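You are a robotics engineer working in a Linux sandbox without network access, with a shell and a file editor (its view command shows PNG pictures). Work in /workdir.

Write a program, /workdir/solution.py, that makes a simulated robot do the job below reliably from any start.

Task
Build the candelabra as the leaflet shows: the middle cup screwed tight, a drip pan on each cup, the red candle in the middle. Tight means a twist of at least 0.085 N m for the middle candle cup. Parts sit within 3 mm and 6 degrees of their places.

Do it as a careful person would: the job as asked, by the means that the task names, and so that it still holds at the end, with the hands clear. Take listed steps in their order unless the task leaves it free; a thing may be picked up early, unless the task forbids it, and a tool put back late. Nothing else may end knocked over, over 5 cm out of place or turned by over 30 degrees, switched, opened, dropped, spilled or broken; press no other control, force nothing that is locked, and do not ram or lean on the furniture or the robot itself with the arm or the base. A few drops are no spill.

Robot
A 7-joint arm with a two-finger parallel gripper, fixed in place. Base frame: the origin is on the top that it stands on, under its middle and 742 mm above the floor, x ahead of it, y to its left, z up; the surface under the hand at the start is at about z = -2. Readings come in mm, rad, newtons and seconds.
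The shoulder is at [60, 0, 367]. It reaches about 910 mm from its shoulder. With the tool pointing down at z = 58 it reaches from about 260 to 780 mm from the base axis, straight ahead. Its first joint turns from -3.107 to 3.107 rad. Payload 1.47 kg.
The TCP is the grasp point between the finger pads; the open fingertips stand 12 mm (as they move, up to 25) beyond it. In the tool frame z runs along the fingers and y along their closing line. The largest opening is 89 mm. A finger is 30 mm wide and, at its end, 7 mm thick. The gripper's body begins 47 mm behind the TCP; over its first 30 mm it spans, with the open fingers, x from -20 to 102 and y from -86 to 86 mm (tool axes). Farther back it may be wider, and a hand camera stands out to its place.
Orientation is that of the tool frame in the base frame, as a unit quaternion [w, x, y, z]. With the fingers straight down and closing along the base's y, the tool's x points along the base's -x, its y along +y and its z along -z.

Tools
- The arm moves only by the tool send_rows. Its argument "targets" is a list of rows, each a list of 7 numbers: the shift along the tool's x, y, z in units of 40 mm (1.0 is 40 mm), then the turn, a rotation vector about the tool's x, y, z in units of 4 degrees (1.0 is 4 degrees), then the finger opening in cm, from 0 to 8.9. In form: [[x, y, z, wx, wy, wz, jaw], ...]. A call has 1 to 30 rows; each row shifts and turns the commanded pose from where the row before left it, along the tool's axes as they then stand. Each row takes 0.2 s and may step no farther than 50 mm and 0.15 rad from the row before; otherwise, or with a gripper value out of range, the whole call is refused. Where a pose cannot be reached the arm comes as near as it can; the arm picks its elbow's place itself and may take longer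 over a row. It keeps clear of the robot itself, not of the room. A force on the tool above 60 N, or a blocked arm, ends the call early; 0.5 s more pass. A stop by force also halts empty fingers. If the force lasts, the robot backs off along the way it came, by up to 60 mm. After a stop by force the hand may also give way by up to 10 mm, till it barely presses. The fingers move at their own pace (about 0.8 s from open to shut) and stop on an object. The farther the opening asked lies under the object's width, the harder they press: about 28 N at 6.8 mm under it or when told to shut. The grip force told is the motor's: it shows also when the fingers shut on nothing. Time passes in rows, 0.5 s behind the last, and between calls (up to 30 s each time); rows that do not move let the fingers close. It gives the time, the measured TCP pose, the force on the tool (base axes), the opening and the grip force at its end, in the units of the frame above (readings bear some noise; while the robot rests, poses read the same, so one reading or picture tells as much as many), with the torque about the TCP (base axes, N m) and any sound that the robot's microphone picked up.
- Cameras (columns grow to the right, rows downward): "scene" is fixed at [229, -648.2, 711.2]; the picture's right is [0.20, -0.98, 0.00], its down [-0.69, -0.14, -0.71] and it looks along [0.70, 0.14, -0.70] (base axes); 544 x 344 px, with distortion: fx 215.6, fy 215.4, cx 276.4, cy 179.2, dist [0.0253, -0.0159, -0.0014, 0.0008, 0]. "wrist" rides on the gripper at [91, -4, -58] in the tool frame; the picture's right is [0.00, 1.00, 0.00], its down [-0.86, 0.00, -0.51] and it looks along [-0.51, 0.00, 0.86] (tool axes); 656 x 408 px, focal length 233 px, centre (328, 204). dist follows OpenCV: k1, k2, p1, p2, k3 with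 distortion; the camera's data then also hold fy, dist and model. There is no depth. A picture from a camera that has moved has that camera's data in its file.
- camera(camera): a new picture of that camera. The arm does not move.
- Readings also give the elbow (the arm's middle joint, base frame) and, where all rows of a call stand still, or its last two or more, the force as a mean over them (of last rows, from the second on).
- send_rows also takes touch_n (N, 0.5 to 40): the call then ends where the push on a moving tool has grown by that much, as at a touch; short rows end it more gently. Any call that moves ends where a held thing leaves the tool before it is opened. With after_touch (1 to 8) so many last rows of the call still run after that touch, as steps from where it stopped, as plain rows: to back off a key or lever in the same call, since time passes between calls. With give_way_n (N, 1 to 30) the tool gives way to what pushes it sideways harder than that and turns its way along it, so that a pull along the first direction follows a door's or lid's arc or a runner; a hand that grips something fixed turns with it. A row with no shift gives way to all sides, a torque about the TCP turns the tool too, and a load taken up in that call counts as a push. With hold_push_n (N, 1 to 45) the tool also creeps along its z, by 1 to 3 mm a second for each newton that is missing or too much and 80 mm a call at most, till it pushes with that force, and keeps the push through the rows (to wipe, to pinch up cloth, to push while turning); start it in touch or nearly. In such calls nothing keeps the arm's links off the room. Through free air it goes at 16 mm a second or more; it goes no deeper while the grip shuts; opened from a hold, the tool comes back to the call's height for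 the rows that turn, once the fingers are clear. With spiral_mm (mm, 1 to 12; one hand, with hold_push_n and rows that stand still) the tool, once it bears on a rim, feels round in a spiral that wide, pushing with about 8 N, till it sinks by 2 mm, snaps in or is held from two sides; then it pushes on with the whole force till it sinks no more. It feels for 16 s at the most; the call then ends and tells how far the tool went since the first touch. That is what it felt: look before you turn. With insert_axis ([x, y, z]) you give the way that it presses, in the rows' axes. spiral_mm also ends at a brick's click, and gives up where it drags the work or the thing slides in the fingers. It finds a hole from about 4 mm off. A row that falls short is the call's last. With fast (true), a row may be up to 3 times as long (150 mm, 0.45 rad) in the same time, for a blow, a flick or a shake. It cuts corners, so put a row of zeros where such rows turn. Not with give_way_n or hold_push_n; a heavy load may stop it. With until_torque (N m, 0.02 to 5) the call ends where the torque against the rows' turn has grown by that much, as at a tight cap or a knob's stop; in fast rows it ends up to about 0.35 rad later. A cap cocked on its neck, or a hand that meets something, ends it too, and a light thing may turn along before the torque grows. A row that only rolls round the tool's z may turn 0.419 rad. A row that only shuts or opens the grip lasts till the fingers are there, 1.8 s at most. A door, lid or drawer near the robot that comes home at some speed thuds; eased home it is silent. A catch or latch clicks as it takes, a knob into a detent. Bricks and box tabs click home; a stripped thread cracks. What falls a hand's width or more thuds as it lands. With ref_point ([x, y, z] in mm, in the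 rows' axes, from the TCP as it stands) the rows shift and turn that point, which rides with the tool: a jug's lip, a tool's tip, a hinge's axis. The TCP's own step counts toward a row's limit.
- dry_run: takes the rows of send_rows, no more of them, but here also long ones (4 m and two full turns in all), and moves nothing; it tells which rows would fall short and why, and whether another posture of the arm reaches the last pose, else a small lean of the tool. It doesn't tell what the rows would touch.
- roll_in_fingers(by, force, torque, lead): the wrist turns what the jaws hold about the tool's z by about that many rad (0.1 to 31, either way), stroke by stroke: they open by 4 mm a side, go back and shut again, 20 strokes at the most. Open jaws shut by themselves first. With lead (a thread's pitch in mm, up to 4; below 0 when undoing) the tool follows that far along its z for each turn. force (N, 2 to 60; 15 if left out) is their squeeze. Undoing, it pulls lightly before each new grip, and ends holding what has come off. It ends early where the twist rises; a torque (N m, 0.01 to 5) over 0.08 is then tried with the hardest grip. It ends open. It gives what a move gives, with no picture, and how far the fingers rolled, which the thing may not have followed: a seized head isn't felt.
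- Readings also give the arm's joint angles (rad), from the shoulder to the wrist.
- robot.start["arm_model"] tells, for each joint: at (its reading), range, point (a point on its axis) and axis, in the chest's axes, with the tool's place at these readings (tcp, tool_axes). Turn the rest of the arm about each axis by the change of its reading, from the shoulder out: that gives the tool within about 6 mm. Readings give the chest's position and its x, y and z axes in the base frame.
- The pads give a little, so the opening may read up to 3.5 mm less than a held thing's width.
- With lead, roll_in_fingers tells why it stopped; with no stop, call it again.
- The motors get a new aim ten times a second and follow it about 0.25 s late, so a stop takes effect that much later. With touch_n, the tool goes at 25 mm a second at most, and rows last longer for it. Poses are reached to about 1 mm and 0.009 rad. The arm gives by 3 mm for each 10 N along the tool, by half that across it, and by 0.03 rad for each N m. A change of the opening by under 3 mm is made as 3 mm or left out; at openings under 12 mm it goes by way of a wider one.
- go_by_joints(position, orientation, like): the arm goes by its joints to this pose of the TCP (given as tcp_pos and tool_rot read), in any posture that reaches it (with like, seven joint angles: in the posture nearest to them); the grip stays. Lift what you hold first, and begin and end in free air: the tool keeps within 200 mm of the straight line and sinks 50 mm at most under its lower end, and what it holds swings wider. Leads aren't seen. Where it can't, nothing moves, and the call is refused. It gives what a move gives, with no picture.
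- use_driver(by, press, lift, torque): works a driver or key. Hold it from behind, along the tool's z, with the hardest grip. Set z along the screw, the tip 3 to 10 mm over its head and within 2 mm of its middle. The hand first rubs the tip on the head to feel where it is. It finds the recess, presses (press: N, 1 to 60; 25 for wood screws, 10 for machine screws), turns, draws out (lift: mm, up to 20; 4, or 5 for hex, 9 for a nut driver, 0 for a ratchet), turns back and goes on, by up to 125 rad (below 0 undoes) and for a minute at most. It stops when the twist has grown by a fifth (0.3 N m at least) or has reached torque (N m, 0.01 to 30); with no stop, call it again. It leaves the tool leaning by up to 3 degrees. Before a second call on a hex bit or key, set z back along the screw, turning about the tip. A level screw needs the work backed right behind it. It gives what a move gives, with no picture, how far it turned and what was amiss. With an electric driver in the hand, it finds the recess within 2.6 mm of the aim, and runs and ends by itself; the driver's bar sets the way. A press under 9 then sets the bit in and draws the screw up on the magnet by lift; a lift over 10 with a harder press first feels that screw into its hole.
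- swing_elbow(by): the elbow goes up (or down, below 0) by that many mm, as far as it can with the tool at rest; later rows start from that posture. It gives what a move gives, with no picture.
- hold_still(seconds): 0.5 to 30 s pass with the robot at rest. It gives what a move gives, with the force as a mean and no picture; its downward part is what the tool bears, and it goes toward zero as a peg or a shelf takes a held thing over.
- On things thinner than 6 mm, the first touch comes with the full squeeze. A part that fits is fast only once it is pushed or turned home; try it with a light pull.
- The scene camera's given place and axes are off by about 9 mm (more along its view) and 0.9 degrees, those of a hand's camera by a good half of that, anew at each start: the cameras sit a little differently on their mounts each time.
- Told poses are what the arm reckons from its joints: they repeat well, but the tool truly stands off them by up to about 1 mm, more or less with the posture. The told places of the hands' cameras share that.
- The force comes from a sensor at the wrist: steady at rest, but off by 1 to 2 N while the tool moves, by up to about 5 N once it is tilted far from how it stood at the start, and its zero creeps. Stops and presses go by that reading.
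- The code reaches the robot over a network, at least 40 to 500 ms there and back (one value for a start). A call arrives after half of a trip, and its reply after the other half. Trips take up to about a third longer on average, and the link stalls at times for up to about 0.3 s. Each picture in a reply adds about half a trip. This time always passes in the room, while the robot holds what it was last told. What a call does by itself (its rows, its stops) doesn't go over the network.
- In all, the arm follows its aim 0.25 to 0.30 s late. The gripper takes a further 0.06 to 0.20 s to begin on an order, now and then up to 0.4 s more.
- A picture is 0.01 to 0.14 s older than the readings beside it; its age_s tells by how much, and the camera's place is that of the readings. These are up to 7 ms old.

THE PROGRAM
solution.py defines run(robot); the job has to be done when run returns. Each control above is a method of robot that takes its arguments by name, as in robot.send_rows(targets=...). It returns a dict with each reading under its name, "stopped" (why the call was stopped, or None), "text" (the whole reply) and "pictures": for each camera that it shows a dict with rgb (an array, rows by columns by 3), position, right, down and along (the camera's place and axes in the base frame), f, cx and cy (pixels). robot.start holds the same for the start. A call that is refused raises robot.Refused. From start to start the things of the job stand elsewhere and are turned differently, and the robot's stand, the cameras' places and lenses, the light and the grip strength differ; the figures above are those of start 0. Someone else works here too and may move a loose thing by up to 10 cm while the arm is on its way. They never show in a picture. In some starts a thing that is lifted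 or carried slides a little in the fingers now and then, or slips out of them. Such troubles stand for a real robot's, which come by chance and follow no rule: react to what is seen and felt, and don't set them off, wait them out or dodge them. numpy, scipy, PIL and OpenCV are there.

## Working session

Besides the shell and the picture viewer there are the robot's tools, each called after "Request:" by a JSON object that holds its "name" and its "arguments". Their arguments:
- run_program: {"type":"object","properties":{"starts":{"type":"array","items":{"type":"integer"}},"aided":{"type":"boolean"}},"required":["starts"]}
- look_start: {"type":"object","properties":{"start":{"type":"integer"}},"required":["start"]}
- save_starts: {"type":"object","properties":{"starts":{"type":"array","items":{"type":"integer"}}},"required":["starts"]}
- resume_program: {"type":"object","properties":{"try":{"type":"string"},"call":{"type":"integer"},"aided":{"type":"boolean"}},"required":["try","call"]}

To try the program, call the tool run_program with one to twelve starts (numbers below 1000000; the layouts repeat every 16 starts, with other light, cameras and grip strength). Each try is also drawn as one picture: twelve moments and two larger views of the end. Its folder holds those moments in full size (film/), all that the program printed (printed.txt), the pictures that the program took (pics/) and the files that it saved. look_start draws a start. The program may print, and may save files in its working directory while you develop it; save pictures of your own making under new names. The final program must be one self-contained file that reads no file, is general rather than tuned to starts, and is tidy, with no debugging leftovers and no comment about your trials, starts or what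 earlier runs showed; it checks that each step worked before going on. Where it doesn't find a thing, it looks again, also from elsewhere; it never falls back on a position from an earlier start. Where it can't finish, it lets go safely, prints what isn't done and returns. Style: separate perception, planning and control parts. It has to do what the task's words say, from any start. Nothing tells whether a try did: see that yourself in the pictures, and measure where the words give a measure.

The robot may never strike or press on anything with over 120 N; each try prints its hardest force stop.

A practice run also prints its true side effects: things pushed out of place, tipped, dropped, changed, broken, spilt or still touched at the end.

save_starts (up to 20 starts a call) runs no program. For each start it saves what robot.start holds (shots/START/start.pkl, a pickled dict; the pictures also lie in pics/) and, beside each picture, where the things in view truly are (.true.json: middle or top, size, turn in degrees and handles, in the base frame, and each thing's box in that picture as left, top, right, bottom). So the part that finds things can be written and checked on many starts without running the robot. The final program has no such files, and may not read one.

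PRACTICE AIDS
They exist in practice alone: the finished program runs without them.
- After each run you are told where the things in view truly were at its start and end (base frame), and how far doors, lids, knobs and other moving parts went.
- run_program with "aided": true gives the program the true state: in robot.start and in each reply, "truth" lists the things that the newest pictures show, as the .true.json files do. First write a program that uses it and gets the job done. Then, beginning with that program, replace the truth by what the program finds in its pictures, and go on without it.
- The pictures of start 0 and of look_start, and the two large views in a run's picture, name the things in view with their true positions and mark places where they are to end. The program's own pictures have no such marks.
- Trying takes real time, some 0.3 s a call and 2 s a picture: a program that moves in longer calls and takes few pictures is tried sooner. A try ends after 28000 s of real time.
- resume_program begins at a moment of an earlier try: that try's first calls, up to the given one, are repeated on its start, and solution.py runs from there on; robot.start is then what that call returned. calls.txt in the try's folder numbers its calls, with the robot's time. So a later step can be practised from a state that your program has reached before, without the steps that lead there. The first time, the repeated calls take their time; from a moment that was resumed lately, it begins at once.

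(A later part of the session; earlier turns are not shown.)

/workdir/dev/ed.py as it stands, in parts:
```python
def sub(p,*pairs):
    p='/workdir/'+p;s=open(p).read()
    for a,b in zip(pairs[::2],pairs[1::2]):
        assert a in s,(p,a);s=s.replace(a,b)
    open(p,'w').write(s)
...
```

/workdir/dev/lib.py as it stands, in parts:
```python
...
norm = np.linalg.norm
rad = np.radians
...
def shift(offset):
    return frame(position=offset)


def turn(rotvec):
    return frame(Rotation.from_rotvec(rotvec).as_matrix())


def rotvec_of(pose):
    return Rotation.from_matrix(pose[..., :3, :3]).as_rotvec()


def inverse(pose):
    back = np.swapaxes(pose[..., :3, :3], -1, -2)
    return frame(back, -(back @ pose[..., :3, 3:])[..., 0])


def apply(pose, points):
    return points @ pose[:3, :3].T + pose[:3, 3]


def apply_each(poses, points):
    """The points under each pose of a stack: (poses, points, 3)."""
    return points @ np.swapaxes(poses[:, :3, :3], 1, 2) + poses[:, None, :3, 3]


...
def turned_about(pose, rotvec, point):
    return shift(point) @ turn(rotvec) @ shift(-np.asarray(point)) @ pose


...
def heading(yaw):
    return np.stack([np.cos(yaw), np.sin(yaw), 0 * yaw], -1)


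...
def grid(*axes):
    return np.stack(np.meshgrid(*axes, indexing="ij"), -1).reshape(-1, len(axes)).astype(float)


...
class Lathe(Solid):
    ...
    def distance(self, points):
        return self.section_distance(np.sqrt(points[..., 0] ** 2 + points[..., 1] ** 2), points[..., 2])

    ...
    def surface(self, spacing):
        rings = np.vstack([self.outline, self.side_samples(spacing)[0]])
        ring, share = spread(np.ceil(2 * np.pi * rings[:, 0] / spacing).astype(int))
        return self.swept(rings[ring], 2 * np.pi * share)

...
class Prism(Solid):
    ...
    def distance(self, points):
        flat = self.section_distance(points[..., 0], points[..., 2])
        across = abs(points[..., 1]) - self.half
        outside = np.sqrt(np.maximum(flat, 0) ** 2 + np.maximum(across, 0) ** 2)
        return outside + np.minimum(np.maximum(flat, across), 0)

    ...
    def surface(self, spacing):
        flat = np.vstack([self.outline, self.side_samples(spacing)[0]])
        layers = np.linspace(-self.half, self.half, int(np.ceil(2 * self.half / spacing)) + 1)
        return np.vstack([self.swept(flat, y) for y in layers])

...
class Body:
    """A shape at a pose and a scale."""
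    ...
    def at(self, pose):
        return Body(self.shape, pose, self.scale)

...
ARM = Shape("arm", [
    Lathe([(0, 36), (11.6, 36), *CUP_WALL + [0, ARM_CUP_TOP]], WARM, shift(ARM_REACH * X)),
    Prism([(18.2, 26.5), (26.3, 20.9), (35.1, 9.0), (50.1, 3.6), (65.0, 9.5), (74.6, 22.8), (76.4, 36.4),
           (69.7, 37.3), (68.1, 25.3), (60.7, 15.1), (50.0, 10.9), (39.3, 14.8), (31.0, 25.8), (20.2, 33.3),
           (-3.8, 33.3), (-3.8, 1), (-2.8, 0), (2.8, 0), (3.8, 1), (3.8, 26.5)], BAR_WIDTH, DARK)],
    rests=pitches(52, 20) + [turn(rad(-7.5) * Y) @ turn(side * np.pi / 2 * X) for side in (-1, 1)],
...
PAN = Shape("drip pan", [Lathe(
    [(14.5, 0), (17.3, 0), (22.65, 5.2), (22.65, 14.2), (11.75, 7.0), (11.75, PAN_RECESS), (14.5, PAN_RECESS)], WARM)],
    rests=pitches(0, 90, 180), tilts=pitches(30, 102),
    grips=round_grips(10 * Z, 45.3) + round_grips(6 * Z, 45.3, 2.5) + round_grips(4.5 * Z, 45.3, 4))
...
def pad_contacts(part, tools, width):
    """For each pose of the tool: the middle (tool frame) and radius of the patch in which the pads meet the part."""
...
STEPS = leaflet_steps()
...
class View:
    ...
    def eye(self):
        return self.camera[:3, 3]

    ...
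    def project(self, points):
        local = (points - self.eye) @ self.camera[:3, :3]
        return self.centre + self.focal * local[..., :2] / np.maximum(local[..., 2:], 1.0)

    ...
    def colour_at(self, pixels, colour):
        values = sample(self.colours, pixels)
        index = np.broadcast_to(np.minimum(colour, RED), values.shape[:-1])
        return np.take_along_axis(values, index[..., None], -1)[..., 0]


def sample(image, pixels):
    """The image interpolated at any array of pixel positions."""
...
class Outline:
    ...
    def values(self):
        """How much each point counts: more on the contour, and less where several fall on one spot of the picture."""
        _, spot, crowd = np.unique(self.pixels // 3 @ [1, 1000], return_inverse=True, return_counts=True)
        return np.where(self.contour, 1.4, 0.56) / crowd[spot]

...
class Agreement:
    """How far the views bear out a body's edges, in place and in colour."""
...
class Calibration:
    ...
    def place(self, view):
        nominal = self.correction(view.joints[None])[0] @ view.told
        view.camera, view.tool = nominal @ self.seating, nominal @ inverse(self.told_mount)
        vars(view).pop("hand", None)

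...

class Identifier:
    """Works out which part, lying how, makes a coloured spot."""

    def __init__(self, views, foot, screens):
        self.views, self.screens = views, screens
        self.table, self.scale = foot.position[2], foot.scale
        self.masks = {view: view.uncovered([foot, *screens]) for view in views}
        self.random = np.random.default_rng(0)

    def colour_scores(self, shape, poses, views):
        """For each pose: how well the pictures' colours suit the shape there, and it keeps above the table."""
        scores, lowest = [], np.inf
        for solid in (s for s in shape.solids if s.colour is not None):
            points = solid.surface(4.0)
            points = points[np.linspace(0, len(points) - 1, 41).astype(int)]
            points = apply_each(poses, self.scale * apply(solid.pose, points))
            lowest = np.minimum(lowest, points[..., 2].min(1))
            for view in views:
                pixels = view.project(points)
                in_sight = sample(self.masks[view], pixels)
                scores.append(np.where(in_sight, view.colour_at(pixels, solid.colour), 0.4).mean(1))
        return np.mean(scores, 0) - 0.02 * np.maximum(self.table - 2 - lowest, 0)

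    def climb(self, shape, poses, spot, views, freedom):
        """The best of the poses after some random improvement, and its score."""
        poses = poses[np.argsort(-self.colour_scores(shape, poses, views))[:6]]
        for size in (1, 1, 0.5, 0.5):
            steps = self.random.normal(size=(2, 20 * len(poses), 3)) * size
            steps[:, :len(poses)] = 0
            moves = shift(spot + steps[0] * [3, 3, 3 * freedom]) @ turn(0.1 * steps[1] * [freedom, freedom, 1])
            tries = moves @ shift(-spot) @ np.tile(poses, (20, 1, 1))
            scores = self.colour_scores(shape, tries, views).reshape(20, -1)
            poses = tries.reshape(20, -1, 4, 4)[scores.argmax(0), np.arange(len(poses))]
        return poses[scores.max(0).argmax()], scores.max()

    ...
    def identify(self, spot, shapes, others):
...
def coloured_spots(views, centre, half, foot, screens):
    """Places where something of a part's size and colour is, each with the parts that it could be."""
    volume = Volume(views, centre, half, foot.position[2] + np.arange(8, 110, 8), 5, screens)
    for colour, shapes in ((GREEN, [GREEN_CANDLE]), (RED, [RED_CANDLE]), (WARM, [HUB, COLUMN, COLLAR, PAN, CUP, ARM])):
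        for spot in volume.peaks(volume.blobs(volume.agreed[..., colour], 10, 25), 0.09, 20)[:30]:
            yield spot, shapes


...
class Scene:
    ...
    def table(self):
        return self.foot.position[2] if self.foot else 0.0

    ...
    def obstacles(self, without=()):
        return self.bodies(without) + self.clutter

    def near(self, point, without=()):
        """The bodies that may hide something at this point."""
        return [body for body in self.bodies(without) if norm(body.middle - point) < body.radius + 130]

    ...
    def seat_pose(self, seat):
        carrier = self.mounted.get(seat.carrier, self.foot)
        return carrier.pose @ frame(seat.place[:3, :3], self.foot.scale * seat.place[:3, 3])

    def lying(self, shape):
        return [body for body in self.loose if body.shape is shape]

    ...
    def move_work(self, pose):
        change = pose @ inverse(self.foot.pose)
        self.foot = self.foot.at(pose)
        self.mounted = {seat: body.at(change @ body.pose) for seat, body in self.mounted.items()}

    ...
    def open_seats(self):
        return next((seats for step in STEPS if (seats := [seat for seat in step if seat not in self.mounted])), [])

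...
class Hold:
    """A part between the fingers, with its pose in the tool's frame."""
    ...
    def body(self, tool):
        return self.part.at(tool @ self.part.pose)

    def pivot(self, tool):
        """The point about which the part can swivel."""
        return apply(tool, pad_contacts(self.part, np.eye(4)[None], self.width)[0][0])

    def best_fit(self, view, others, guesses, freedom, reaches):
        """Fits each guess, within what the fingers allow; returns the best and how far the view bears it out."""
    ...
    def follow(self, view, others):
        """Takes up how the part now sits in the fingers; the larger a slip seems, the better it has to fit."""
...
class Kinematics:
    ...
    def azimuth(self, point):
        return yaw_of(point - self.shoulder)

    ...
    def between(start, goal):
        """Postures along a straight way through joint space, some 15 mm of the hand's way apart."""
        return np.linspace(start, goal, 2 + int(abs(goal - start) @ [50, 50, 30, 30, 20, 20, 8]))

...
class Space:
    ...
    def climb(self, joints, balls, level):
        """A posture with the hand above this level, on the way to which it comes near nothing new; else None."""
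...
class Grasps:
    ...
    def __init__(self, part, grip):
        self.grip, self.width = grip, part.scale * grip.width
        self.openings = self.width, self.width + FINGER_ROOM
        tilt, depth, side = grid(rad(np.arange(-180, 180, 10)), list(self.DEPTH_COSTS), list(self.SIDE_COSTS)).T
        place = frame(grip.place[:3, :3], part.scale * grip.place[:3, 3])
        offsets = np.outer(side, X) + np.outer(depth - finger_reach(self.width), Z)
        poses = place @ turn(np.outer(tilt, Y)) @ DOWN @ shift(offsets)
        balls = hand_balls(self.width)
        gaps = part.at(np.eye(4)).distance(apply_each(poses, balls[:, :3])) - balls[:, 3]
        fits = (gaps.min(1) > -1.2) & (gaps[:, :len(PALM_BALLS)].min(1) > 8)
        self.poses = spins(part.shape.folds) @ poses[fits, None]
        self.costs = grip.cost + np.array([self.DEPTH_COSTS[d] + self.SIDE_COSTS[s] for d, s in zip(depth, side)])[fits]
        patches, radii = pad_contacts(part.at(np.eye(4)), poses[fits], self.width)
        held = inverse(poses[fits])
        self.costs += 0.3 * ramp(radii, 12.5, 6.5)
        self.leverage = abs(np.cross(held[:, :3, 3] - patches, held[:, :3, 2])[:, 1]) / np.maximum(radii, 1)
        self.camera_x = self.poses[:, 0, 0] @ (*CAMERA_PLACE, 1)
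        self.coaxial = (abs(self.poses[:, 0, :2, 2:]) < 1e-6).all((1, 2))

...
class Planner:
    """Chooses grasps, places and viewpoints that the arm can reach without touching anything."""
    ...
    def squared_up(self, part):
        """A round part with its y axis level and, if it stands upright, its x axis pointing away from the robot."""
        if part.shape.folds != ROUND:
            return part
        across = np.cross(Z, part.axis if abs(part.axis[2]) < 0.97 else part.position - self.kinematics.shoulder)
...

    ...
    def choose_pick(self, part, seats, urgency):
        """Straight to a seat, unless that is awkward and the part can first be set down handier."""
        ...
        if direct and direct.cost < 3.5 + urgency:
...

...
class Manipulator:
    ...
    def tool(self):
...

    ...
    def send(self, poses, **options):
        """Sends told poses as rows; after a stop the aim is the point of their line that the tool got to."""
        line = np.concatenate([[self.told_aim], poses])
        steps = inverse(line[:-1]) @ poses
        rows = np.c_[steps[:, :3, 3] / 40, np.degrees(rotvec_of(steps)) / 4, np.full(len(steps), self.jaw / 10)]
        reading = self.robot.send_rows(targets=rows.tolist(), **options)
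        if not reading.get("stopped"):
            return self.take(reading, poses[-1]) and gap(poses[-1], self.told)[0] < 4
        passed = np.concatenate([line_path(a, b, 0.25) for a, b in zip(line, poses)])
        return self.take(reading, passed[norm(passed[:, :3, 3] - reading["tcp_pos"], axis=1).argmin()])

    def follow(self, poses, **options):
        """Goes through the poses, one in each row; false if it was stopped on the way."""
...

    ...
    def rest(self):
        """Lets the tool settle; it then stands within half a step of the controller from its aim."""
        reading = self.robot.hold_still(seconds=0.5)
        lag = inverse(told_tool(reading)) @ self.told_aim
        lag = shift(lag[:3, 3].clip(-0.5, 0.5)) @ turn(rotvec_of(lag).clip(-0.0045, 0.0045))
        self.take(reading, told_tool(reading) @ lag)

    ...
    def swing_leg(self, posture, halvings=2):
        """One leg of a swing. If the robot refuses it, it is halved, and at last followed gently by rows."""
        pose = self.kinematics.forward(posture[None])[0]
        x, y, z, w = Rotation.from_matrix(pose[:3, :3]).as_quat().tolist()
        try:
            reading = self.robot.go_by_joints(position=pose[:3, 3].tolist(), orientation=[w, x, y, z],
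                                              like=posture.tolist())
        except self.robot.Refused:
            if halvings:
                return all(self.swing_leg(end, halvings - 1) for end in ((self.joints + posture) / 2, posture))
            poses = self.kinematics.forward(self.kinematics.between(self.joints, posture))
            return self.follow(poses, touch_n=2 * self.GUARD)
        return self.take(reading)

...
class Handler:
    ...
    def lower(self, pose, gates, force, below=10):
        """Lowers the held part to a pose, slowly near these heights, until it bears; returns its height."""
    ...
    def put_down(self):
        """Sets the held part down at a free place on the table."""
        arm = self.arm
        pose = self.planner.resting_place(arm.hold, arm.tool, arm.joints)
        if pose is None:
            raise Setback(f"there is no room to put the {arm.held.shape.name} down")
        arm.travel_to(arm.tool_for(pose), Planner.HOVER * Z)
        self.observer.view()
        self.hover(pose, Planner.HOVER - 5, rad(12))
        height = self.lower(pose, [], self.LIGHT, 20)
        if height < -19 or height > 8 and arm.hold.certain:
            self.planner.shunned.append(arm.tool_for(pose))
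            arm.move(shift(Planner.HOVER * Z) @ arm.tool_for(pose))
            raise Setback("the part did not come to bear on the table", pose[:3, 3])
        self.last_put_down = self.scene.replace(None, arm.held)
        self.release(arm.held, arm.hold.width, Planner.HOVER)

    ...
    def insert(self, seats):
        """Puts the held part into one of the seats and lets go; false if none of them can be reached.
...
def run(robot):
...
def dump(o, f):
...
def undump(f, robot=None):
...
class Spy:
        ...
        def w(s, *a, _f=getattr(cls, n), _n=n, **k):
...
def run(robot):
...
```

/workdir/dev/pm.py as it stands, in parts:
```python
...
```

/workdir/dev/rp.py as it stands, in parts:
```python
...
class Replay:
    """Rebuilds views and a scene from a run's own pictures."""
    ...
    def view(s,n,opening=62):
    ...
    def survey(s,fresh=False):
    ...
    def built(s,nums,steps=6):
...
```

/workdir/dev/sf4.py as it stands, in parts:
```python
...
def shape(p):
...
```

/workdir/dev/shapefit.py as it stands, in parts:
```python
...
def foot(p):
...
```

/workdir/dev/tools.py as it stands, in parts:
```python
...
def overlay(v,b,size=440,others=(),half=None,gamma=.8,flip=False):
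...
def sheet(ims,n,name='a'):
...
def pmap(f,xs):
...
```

View /workdir/dev/a.png

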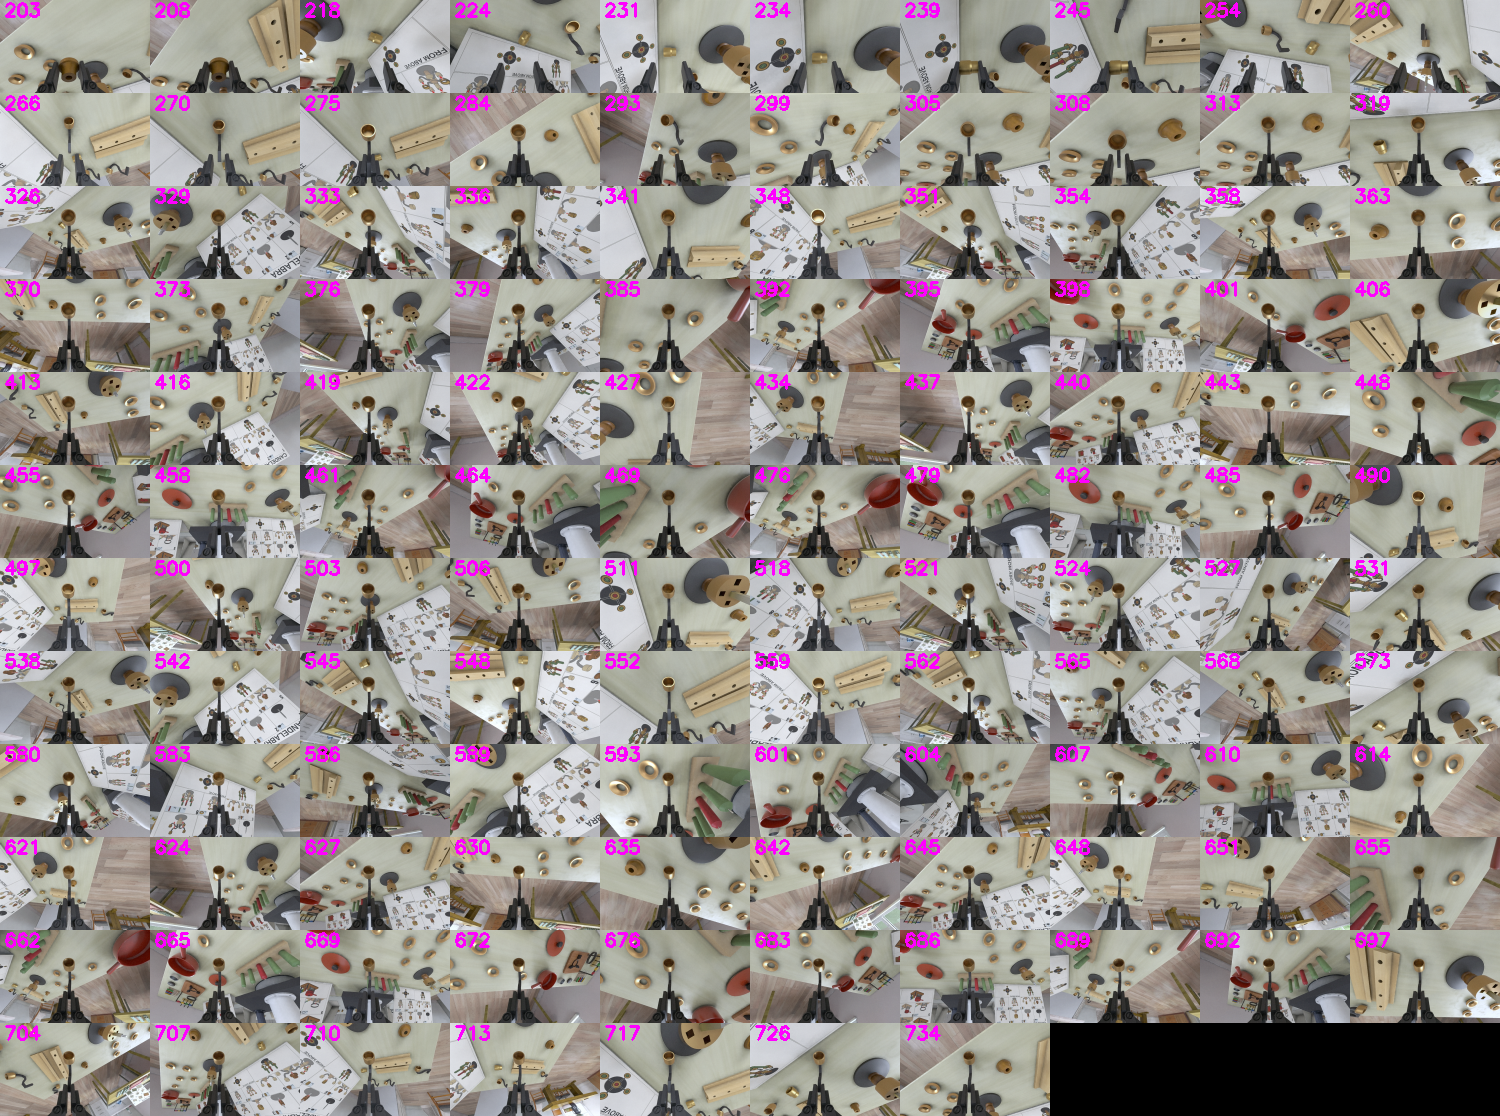

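```bash
cd /workdir && F=1 python3 dev/pm.py 045_start98 270 319 1; cat src/38_hold.py; awk '$1>=262 && $1<=325' runs/045_start98/calls.txt | tr '\n' ';' | sed 's/ s / /g; s/send_rows/R/g; s/go_by_joints/J/g; s/hold_still/H/g'; cat runs/045_start98/pics/319_wrist.json
```

```text
9
class Hold:
    """A part between the fingers, with its pose in the tool's frame."""

    SLIPS = ((0.85, grid([0], [0], [-4, 0, 4])),
             (0.72, grid([-4, 0, 4, 9], [-4, 0, 4], [-8, 0, 8])),
             (0.62, grid([0], [0], np.arange(-90, 91, 7.5))))

    def __init__(self, part, grip):
        place = part.pose @ grip.place
        point = part.point(grip.place[:3, 3])
        self.grip, self.width, self.certain = grip, part.scale * grip.width, True
        if "z" in grip.play:
            squaring = swing(place[:3, 2], unit(place[:3, 2] * [1, 0, 1]))
        else:
            squaring = swing(place[:3, 1], np.sign(place[1, 1]) * Y)
        self.part = part.at(shift(-point[1] * Y) @ turned_about(part.pose, squaring, point))

    def body(self, tool):
        return self.part.at(tool @ self.part.pose)

    def pivot(self, tool):
        """The point about which the part can swivel."""
        return apply(tool, pad_contacts(self.part, np.eye(4)[None], self.width)[0][0])

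    def best_fit(self, view, others, guesses, freedom, reaches):
        """Fits each guess, within what the fingers allow; returns the best and how far the view bears it out."""
        fits, pivot = [], self.pivot(view.tool)
        turning = [2 * freedom if axis in self.grip.play else 0.2 for axis in "xyz"]
        for guess in guesses:
            axes = axes_frame(view.tool[:3, 1], (guess.pose @ self.grip.place)[:3, 2])[:3, :3]
            body = fit(guess, [view], leeway((freedom, 0.1, freedom), turning, axes=axes), others, reaches, pivot)
            fits.append((body, Agreement(body, [view], others, 1.3, 0.7)))
        return max(fits, key=lambda pair: pair[1].evidence)

    def slipped(self, view, others, slips):
        """The best fit near the poses into which these slides (down, sideways) and swivels would bring the part."""
        body, pivot, closing = self.body(view.tool), self.pivot(view.tool), view.tool[:3, 1]
        down = unit(closing[2] * closing - Z)
        sideways = np.cross(closing, down)
        guesses = [body.at(shift(drop * down + side * sideways) @ turned_about(body.pose, rad(angle) * closing, pivot))
                   for drop, side, angle in slips]
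        widest = np.clip(4 * view.focal / norm(body.surface - view.eye, axis=1).min(), 8, 24)
        return self.best_fit(view, others, guesses, 4, (widest, widest / 2, 4, 2, 1.5))

    def lookalike(self, view, others, body):
        """The best fit among the poses in which the end nearest to the camera looks much as it does in this one."""
        end = np.average(body.surface, 0, norm(body.surface - view.eye, axis=1) ** -12.0)
        sight, closing = unit(end - view.eye), view.tool[:3, 1]
        guesses = [body.at(shift(depth * sight) @ turned_about(body.pose, rad(angle) * closing, end))
                   for depth, angle in grid(np.arange(-7.5, 8, 2.5), np.arange(-9, 10, 3))]
        return self.best_fit(view, others, guesses, 2, (4, 2, 1.5))

    def follow(self, view, others):
        """Takes up how the part now sits in the fingers; the larger a slip seems, the better it has to fit."""
        best, agreement = self.best_fit(view, others, [self.body(view.tool)], 1, (4, 3, 1.5, 1.5))
        for doubtful, slips in self.SLIPS:
            if agreement.share < doubtful:
                rival, challenge = self.slipped(view, others, slips)
                margin = 0.03 * np.sqrt(1 + norm(rival.surface - best.surface, axis=1).mean())
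                if min(challenge.share - agreement.share, (challenge.evidence - agreement.evidence) / 100) > margin:
                    best, agreement = self.lookalike(view, others, rival)
        self.certain = agreement.share > 0.5
        if self.certain:
            self.part = best.at(inverse(view.tool) @ best.pose)
        return agreement.share
262 479.2 R;263 480.2 J;264 481.6 J;265 485.4 R;266 486.5 H;267 486.5 camera;268 488.8 R;269 489.9 H;270 489.9 camera;271 492.2 R;272 493.4 R;273 497.0 R;274 498.1 H;275 498.1 camera;276 504.6 J;277 507.8 J;278 512.0 R;279 513.0 H;280 513.1 camera;281 515.1 R;282 517.2 R;283 518.2 R;284 519.4 J;285 520.9 J;286 521.9 H;287 522.0 camera;288 526.7 J;289 527.7 H;290 527.8 camera;291 531.1 J;292 532.2 H;293 532.2 camera;294 534.6 J;295 535.7 H;296 535.7 camera;297 562.6 J;298 566.8 R;299 567.9 H;300 567.9 camera;301 570.3 R;302 572.5 R;303 573.5 R;304 574.7 J;305 576.6 J;306 577.7 H;307 577.7 camera;308 582.4 J;309 583.5 H;310 583.5 camera;311 586.5 J;312 587.6 H;313 587.7 camera;314 592.3 J;315 593.4 H;316 593.4 camera;317 620.0 J;318 625.1 R;319 626.1 H;320 626.2 camera;321 628.5 R;322 630.6 R;323 631.6 R;324 632.9 J;325 634.2 J;{"position": [124.4, -393.3, 154.4], "right": [0.1317, 0.9893, 0.0631], "down": [0.8638, -0.1457, 0.4823], "along": [0.4864, -0.0089, -0.8738], "f": 264.0, "cx": 328.0, "cy": 204.0, "age_s": 0.109}
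```

View /workdir/dev/a.png

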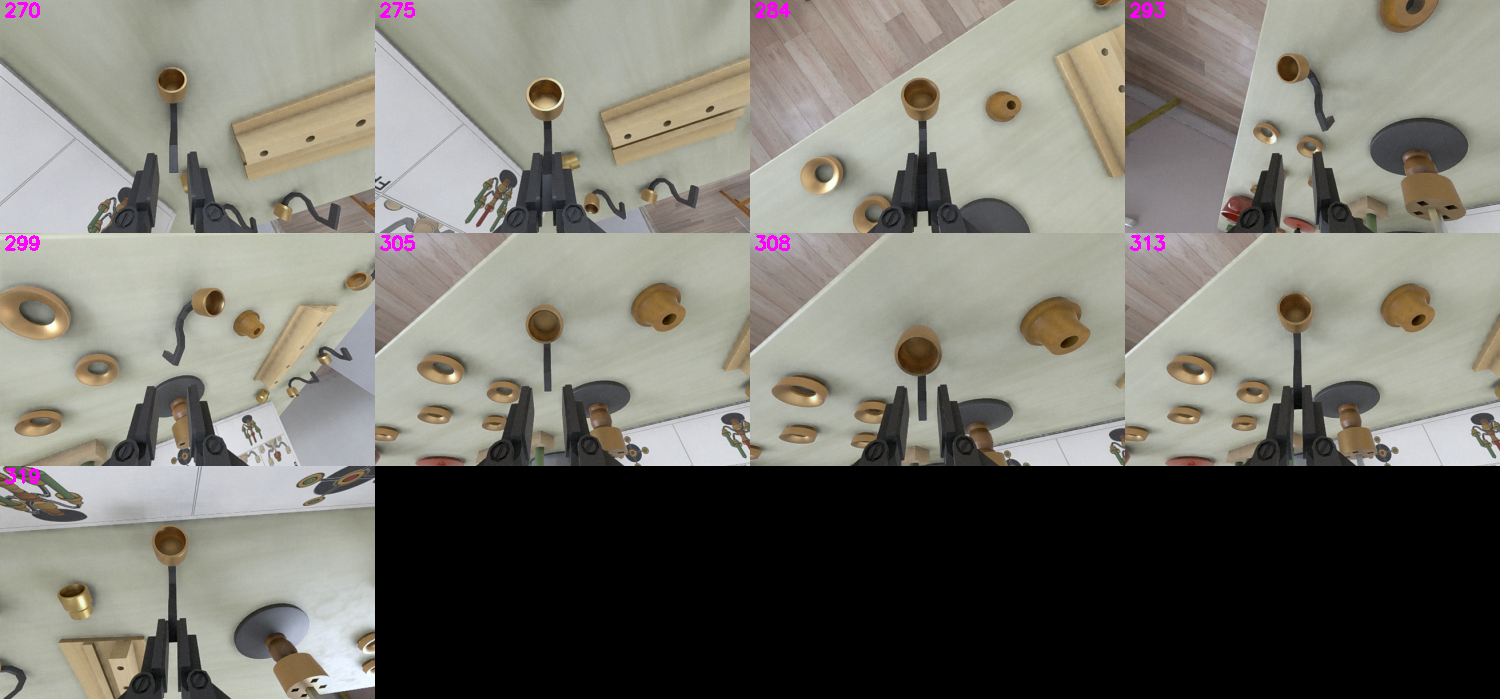

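```bash
cd /workdir/dev && cat > t63.py <<'E'
from rp import *
R=Replay('045_start98');S=R.survey()
V=[R.view(n,24) for n in (293,299,305)]
I=Identifier(V,S.foot,S.screens)
spot=min((s for s,_ in coloured_spots(V,np.array([516,-312,0.]),100,S.foot,S.screens)),key=lambda s:norm(s-[550,-335,15]));print(spot)
b=I.identify(spot,[ARM],[S.foot]);print(b.pose,b.middle)
T5,T8=R.view(305,24).tool,R.view(308,24).tool;tool=shift(T8[:3,3]-T5[:3,3])@T8
loc=inverse(b.pose)@tool;print('tool in part',loc)
g=min(ARM.grips,key=lambda g:norm(g.place[:3,3]*b.scale-apply(loc,18*Z))+10*abs(g.place[1,0]));print(g.place[:3,3],g.play)
H=Hold(b.at(inverse(tool)@b.pose),g);p0=H.part.pose;ims=[]
for n in (313,319,326,329,341,363):
    v=R.view(n,7)
    if n==313: ims.append(overlay(v,H.body(v.tool),400))
    sh=H.follow(v,S.near(v.tool[:3,3]));print(n,round(sh,2),np.degrees(rotvec_of(H.part.pose@inverse(p0))),H.part.middle,H.pivot(np.eye(4)))
    if n in(313,319,363): ims.append(overlay(v,H.body(v.tool),400))
sheet(ims,4);dump((R.cal.errors,b,tool),'/workdir/dev/t63.pkl')
E
ls ../shots/98 2>/dev/null
```

```text
(no output)
```

Request:
{"name": "save_starts", "arguments": {"starts": [87,88,89,90,91,92,93,94,95,96,97,98]}}

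```text
shots/87: start.pkl, pics/000_scene.true.json, pics/000_wrist.true.json
shots/88: start.pkl, pics/000_scene.true.json, pics/000_wrist.true.json
shots/89: start.pkl, pics/000_scene.true.json, pics/000_wrist.true.json
shots/90: start.pkl, pics/000_scene.true.json, pics/000_wrist.true.json
shots/91: start.pkl, pics/000_scene.true.json, pics/000_wrist.true.json
shots/92: start.pkl, pics/000_scene.true.json, pics/000_wrist.true.json
shots/93: start.pkl, pics/000_scene.true.json, pics/000_wrist.true.json
shots/94: start.pkl, pics/000_scene.true.json, pics/000_wrist.true.json
shots/95: start.pkl, pics/000_scene.true.json, pics/000_wrist.true.json
shots/96: start.pkl, pics/000_scene.true.json, pics/000_wrist.true.json
shots/97: start.pkl, pics/000_scene.true.json, pics/000_wrist.true.json
shots/98: start.pkl, pics/000_scene.true.json, pics/000_wrist.true.json
```

```bash
cd /workdir/dev && timeout 400 python3 t63.py
```

```text
[ 516.   -312.     29.05]
[[   0.77    0.56    0.29  449.85]
 [  -0.53    0.83   -0.2  -263.84]
 [  -0.35   -0.      0.94   11.22]
 [   0.      0.      0.      1.  ]] [ 489.08 -290.63   23.82]
tool in part [[ 0.99 -0.    0.12 30.42]
 [ 0.   -1.   -0.   -1.18]
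 [ 0.12  0.   -0.99 31.65]
 [ 0.    0.    0.    1.  ]]
[33.   0.  17.6] y
313 0.64 [ 0.06 99.57 -0.  ] [-9.7  -0.1   0.09] [2.23 0.   6.57]
319 0.62 [ 0.05 99.45 -0.01] [-9.74 -0.1   0.05] [2.21 0.   6.13]
326 0.6 [-0.04 99.45 -0.08] [-9.83 -0.07 -0.02] [2.28 0.   5.98]
329 0.57 [-0.12 99.72 -0.12] [-9.91 -0.05 -0.05] [2.02 0.   6.3 ]
341 0.59 [-0.18 99.57 -0.14] [-9.82 -0.05  0.02] [1.89 0.   6.6 ]
363 0.61 [-0.13 99.29 -0.1 ] [-9.83 -0.07 -0.04] [2.35 0.   5.82]
```

View /workdir/dev/a.png

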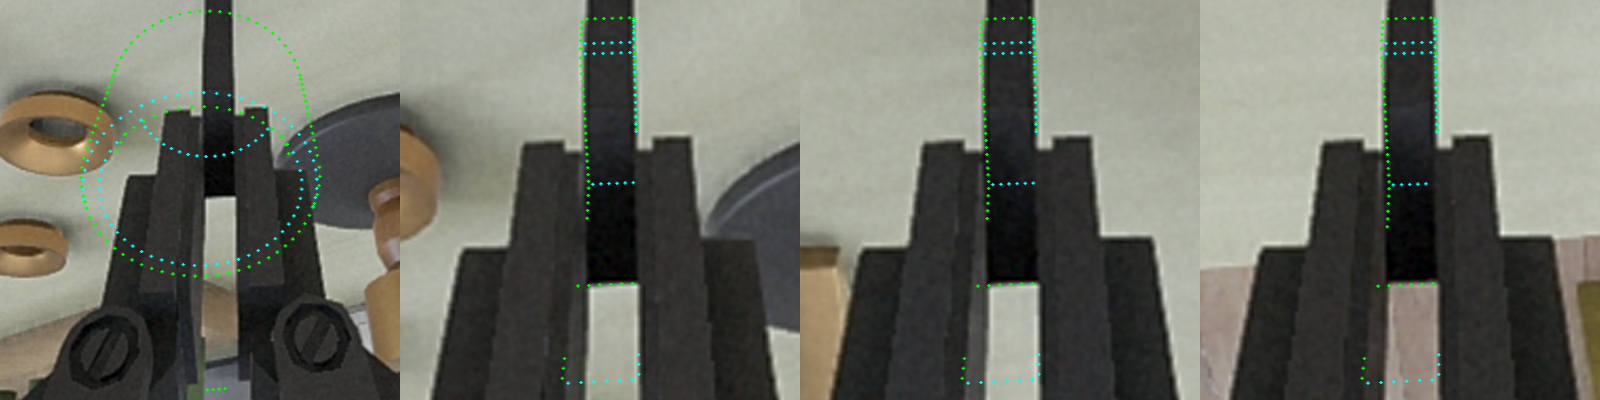

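```bash
cd /workdir/dev && cat > t64.py <<'E'
from rp import *
R=Replay('045_start98');S=R.survey();_,b,tool=undump('/workdir/dev/t63.pkl')
ims=[]
for n in (293,299,305,308):
    v=R.view(n,24);ims.append(overlay(v,b,400));print(n,v.tool[:3,3],v.tool[:3,2],Agreement(b,[v],[]).share)
for n in (275,284,313,319): v=R.view(n,7);print(n,v.tool[:3,3],v.tool[:3,2])
sheet(ims,4)
E
timeout 200 python3 t64.py
```

```text
293 [ 469.17 -280.93  123.13] [ 0.19  0.29 -0.94] 0.8501018678021883
299 [ 475.25 -244.78  112.75] [-0.2  -0.29 -0.94] 0.8659369851016725
305 [ 481.69 -286.27   88.92] [-0.2   0.13 -0.97] 0.846036430451464
308 [ 481.81 -286.71   59.5 ] [-0.2   0.13 -0.97] 0.7348844330724019
275 [ 232.92 -424.13  116.4 ] [-0.03 -0.04 -1.  ]
284 [ 464.86 -273.43   95.39] [ 0.42 -0.28 -0.87]
313 [ 482.07 -287.44   88.8 ] [-0.2   0.13 -0.97]
319 [ 211.18 -408.59   95.03] [ 0.  0. -1.]
```

View /workdir/dev/a.png

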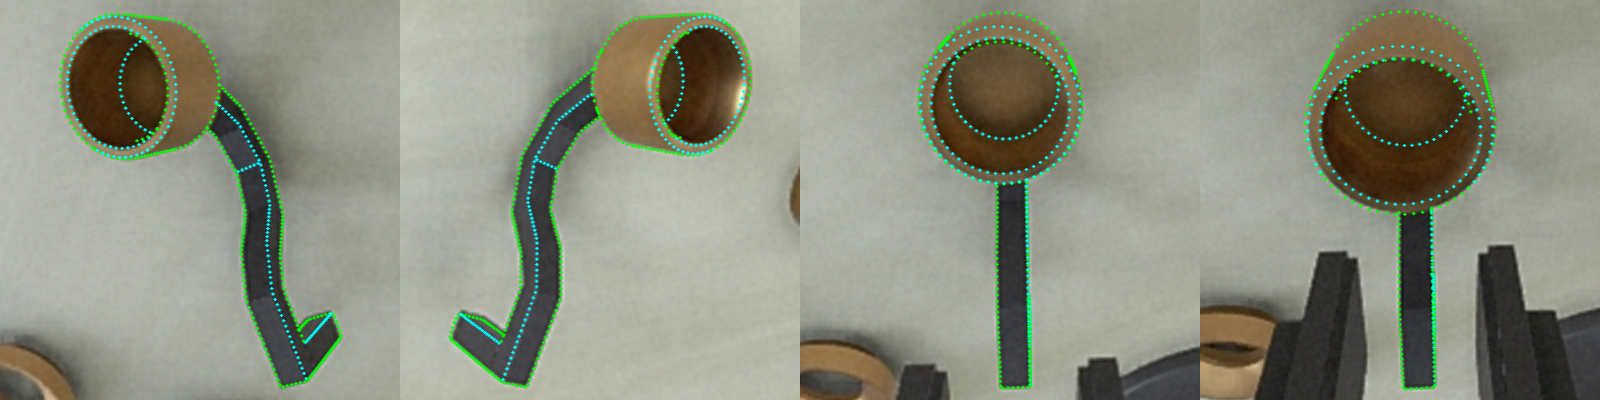

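```bash
cd /workdir; cd dev && cat > t65.py <<'E'
from rp import *
R=Replay('045_start98');S=R.survey();_,b,tool=undump('/workdir/dev/t63.pkl')
g=ARM.grips[4];ims=[];base=Hold.SLIPS
for extra in (grid([0,12,24],[0],np.arange(-90,91,7.5)),grid([16,28],[-12,0,12],np.arange(-40,41,10)),grid([15,30],[0],np.arange(-40,41,10))):
    Hold.SLIPS=(*base,(0.68,extra))
    H=Hold(b.at(inverse(tool)@b.pose),g);p0=H.part
    for n in (313,319):
        v=R.view(n,7);t=time.time()
        sh=H.follow(v,S.near(v.tool[:3,3]));print(len(extra),n,round(sh,2),np.degrees(rotvec_of(H.part.pose@inverse(p0.pose))),H.part.middle-p0.middle,round(time.time()-t,1),Agreement(H.body(v.tool),[v],[],1.3,.7).seen)
    ims.append(overlay(v,H.body(v.tool),400))
sheet(ims,3)
E
timeout 300 python3 t65.py; sed -n '/^class Agreement/,/^def /p' ../src/30_view.py; cat holdset.py | head -40
```

```text
75 313 0.64 [ 0.06 99.57 -0.  ] [-18.8   -0.1   -4.15] 3.2 71.66600000000004
75 319 0.62 [ 0.05 99.45 -0.01] [-18.85  -0.1   -4.19] 2.9 69.86000000000003
54 313 0.64 [ 0.06 99.57 -0.  ] [-18.8   -0.1   -4.15] 2.9 71.66600000000004
54 319 0.62 [ 0.05 99.45 -0.01] [-18.85  -0.1   -4.19] 2.6 69.86000000000003
18 313 0.64 [ 0.06 99.57 -0.  ] [-18.8   -0.1   -4.15] 2.4 71.66600000000004
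18 319 0.62 [ 0.05 99.45 -0.01] [-18.85  -0.1   -4.19] 1.7 69.86000000000003
class Agreement:
    """How far the views bear out a body's edges, in place and in colour."""

    def __init__(self, body, views, others=(), tolerance=1.0, off_colour=0.2):
        self.borne = self.seen = 0.0
        for view in views:
            outline = Outline(view, body, others)
            offsets, weights = outline.match(2 * tolerance)
            inside = view.colour_at(outline.pixels - 2 * outline.normals, outline.colour)
            inside = np.where(outline.colour == PLAIN, 1, np.interp(inside, (0, 0.3), (off_colour, 1)))
            value = outline.values()
            self.borne += (value * inside * ramp(weights, 0, 0.2) * np.exp(-0.5 * (offsets / tolerance) ** 2)).sum()
            self.seen += value.sum()
        self.share = self.borne / (self.seen + 5)
        self.evidence = self.borne - 0.6 * self.seen
from tools import *
import glob,re
NM={'column':'wooden column','hub':'brass hub','arm':'candle arm','collar':'flanged wooden collar'}
out=[]
for d in sorted(glob.glob('/workdir/runs/02[34]_start*')):
    prev=None
    for l in open(d+'/log.txt'):
        if '] hold ' in l and 'seen' in l: prev=l
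        elif '] view' in l and prev:
            m=re.search(r'hold (\S+) .*moved \[(.*?)\] deg \[(.*?)\] <([a-z ]+) \[.*?tilt=(\S+) (?:.*err=\[(.*?)\] tilt=(\S+))?',prev);prev=None
            f=lambda s:np.array(s.split(),float)
            out.append((d.split('/')[-1],int(l.split()[2]),m[4],float(m[1]),norm(f(m[2])),norm(f(m[3])),norm(f(m[6])) if m[6] else -1,abs(float(m[5])-float(m[7])) if m[6] else -1))
pickle.dump(out,open('holdset.pkl','wb'))
for o in out:
    if o[6]>2.6 or o[7]>2.5 or o[3]<.55 or o[5]>4: print(*[round(x,1 if i!=3 else 2) if isinstance(x,float) else x for i,x in enumerate(o)],end='; ')
print(len(out))
```

View /workdir/dev/a.png

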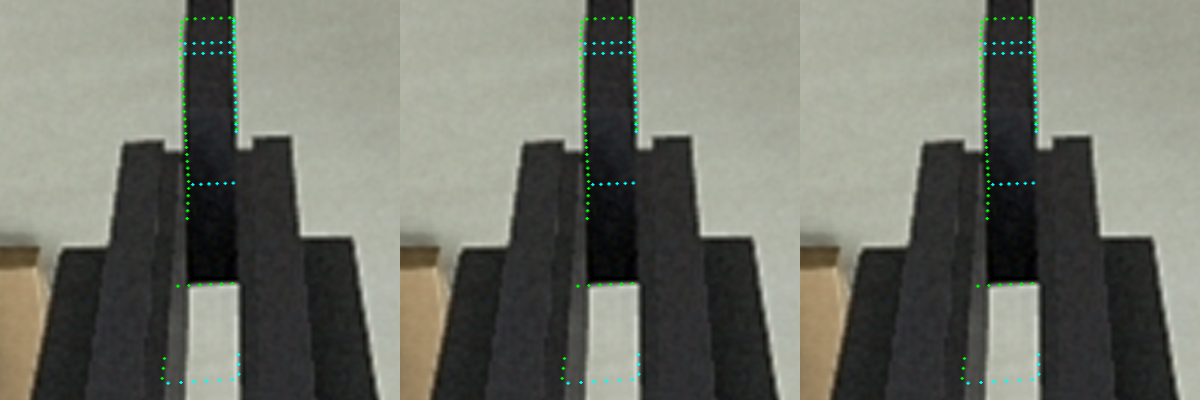

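```bash
cd /workdir/dev && cat > t66.py <<'E'
from rp import *
R=Replay('045_start98');S=R.survey();_,b,tool=undump('/workdir/dev/t63.pkl')
g=ARM.grips[4];H=Hold(b.at(inverse(tool)@b.pose),g);p0=H.part;v=R.view(313,7)
body,pivot=H.body(v.tool),H.pivot(v.tool);print('pivot',H.pivot(np.eye(4)))
G=grid(np.arange(-50,51,3),np.arange(-20,51,3),np.arange(-100,101,5));t=time.time()
poses=shift(pivot+G[:,:1]*v.tool[:3,0]+G[:,1:2]*v.tool[:3,2])@turn(np.outer(rad(G[:,2]),v.tool[:3,1]))@shift(-pivot)@body.pose
I=Identifier([v],S.foot,[]);sc=I.colour_scores(ARM,poses,[v]);print(time.time()-t)
res=[]
for i in np.argsort(-sc)[:300:2]:
    f,A=H.best_fit(v,[],[body.at(poses[i])],4,(12,6,4,2,1.5));res.append((A.evidence,A.share,A.seen,i,f))
res.sort(key=lambda r:-r[0]);ims=[]
for e,s,n,i,f in res[:3]:
    h=f.at(inverse(v.tool)@f.pose);print(round(e),round(s,2),round(n),G[i],int((sc>sc[i]).sum()),np.degrees(rotvec_of(h.pose@inverse(p0.pose))),h.middle-p0.middle,inverse(h.pose)[:3,3],pad_contacts(h,np.eye(4)[None],H.width));ims.append(overlay(v,f,400))
sheet(ims,3)
E
timeout 300 python3 t66.py
```

```text
pivot [-1.87  0.   12.5 ]
0.33044862747192383
76 0.9 238 [ 13.  46. -30.] 2 [  0.22 -32.49  -0.05] [16.85 -0.2  45.21] [-11.56  -0.02  50.08] (array([[-5.6 ,  0.  , 22.51]]), array([2.34]))
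75 0.9 238 [  7.  43. -40.] 46 [  0.21 -32.81  -0.07] [16.86 -0.19 45.  ] [-11.56  -0.    49.62] (array([[-4.48,  0.  , 22.66]]), array([3.08]))
75 0.9 238 [ 10.  43. -35.] 24 [  0.21 -32.74  -0.06] [16.86 -0.19 45.01] [-11.54  -0.01  49.69] (array([[-4.48,  0.  , 22.66]]), array([3.08]))
```

View /workdir/dev/a.png

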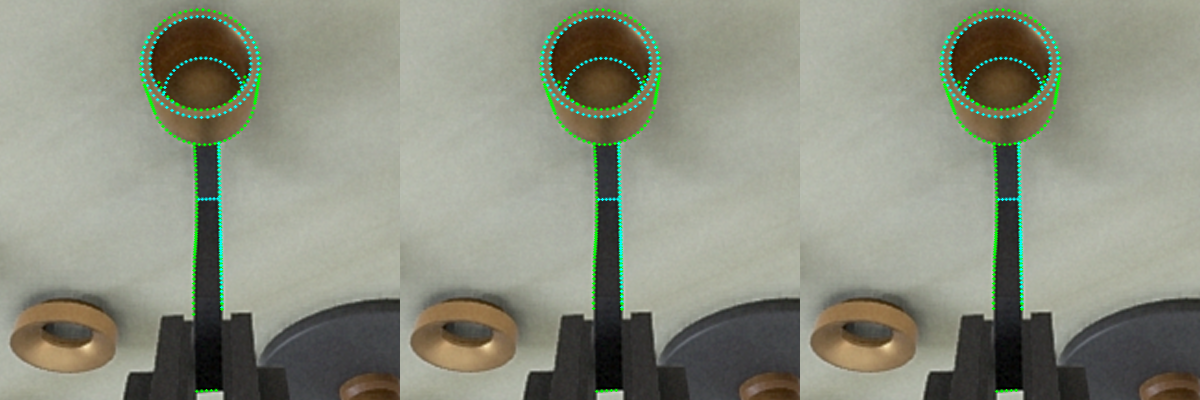

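```bash
cd /workdir && python3 - <<'E'
import sys;sys.path.insert(0,'dev')
from ed import *
between('src/34_search.py',"    def colour_scores(self, shape, poses, views):","    def climb(self",'''    def colour_scores(self, shape, poses, views):
        return colour_scores(shape, self.scale, poses, {view: self.masks[view] for view in views}, self.table)

''')
sub('src/34_search.py',"class Identifier:",'''def colour_scores(shape, scale, poses, masks, table=-np.inf):
    """For each pose: how well the colours in each view's mask suit the shape there, and it keeps above the table."""
    scores, lowest = [], np.inf
    for solid in (s for s in shape.solids if s.colour is not None):
        points = solid.surface(4.0)
        points = points[np.linspace(0, len(points) - 1, 41).astype(int)]
        points = apply_each(poses, scale * apply(solid.pose, points))
        lowest = np.minimum(lowest, points[..., 2].min(1))
        for view, mask in masks.items():
            pixels = view.project(points)
            scores.append(np.where(sample(mask, pixels), view.colour_at(pixels, solid.colour), 0.4).mean(1))
    return np.mean(scores, 0) - 0.02 * np.maximum(table - 2 - lowest, 0)


class Identifier:''')
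sub('src/38_hold.py',"""             (0.62, grid([0], [0], np.arange(-90, 91, 7.5))))
""","""             (0.62, grid([0], [0], np.arange(-90, 91, 7.5))),
             (0.68, grid(np.arange(0, 55, 3), np.arange(-30, 31, 3), np.arange(-90, 91, 5))))
""","""        guesses = [body.at(shift(drop * down + side * sideways) @ turned_about(body.pose, rad(angle) * closing, pivot))
                   for drop, side, angle in slips]
""","""        swivelled = turned_about(body.pose, np.outer(rad(slips[:, 2]), closing), pivot)
        poses = shift(slips[:, :2] @ [down, np.cross(closing, down)]) @ swivelled
        promise = colour_scores(body.shape, body.scale, poses, {view: view.clear})
        guesses = [body.at(pose) for pose in poses[np.argsort(-promise)[:36]]]
""","""        sideways = np.cross(closing, down)
""","","self.grip, self.width, self.certain = grip, part.scale * grip.width, True","self.grip, self.width = grip, part.scale * grip.width\n        self.certain, self.mislandings = True, 0")
sub('src/54_handler.py','''        """Sets the held part down at a free place on the table."""
''','''        """Sets the held part down at a free place on the table.

        It has to bear at about the height that its look in the fingers gives, unless that has proved unreliable.
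        """
''',"""        height = self.lower(pose, [], self.LIGHT, 20)
        if height < -19 or height > 8 and arm.hold.certain:
""","""        below, above = (20, 8) if arm.hold.certain and arm.hold.mislandings < 2 else (45, np.inf)
        if not 1 - below < self.lower(pose, [], self.LIGHT, below) < above:
            arm.hold.mislandings += 1
""")
E
grep -n -A3 "def turned_about" src/10_geometry.py
dev/build.sh dev/lib.py dev/debug.py && cd dev && timeout 100 python3 t63.py | tail -6; cat > t67.py <<'E'
from t58 import *
def scene(run,r,ang):
    R=Replay(run);S=R.built([],5);p=S.lying(PAN)[0];S.loose=[b for b in S.loose if b.shape is not PAN]
    for seat in STEPS[5][1:]: S.mounted[seat]=Body(PAN,S.seat_pose(seat),S.foot.scale)
    if run.endswith('96'):
        S.move_work(shift([654,-229,S.table])@turn(rad(71)*Z));q=p.at(shift([r,ang,S.table]))
    else: q=p.at(shift(S.foot.position+r*heading(R.K.azimuth(S.foot.position)+rad(ang))))
    P=Planner(R.K,S);p=P.squared_up(q);S.loose.append(p);return R,S,P,p
def job(a):
    out=''
    for d in (-45,-30,-15,15,30,45):
        R,S,P,p=scene(*a);w=S.work;obs=S.obstacles([S.foot,*S.mounted.values()]);pts=w.surface[w.surface[:,2]>S.table+20]
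        room=min(o.distance(apply(turned_about(np.eye(4),rad(x)*Z,S.foot.position),pts)).min() for o in obs for x in np.linspace(0,d,5))
        if room<4: out+=' #';continue
        S.move_work(S.foot.pose@turn(rad(d)*Z));out+=' '+'-+'[bool(P.choose_pick(p,S.open_seats(),30))]
    return a,out
A=[('045_start96',883,-49),('045_start96',710,-140)]+[('039_start55',86,a) for a in (0,60,120,180,210,240)]+[('040_start72',100,a) for a in (0,270,300)]+[('039_start57',86,a) for a in (150,180,240,270)]+[('039_start58',100,a) for a in (30,150,240,330)]
if __name__=='__main__':
    Replay('045_start96').survey()
    for l in pmap(job,A): print(*l)
E
time timeout 2000 python3 t67.py
```

```text
84:def turned_about(pose, rotvec, point):
85-    return shift(point) @ turn(rotvec) @ shift(-np.asarray(point)) @ pose
86-
87-
313 0.64 [ 0.06 99.57 -0.  ] [-9.7  -0.1   0.09] [2.23 0.   6.57]
319 0.62 [ 0.05 99.45 -0.01] [-9.74 -0.1   0.05] [2.21 0.   6.13]
326 0.6 [-0.04 99.45 -0.08] [-9.83 -0.07 -0.02] [2.28 0.   5.98]
329 0.57 [-0.12 99.72 -0.12] [-9.91 -0.05 -0.05] [2.02 0.   6.3 ]
341 0.59 [-0.18 99.57 -0.14] [-9.82 -0.05  0.02] [1.89 0.   6.6 ]
363 0.61 [-0.13 99.29 -0.1 ] [-9.83 -0.07 -0.04] [2.35 0.   5.82]
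Still running in the background as job /tmp/bash_jobs.1000/f0737f8e4c83 (pid 7589).
```

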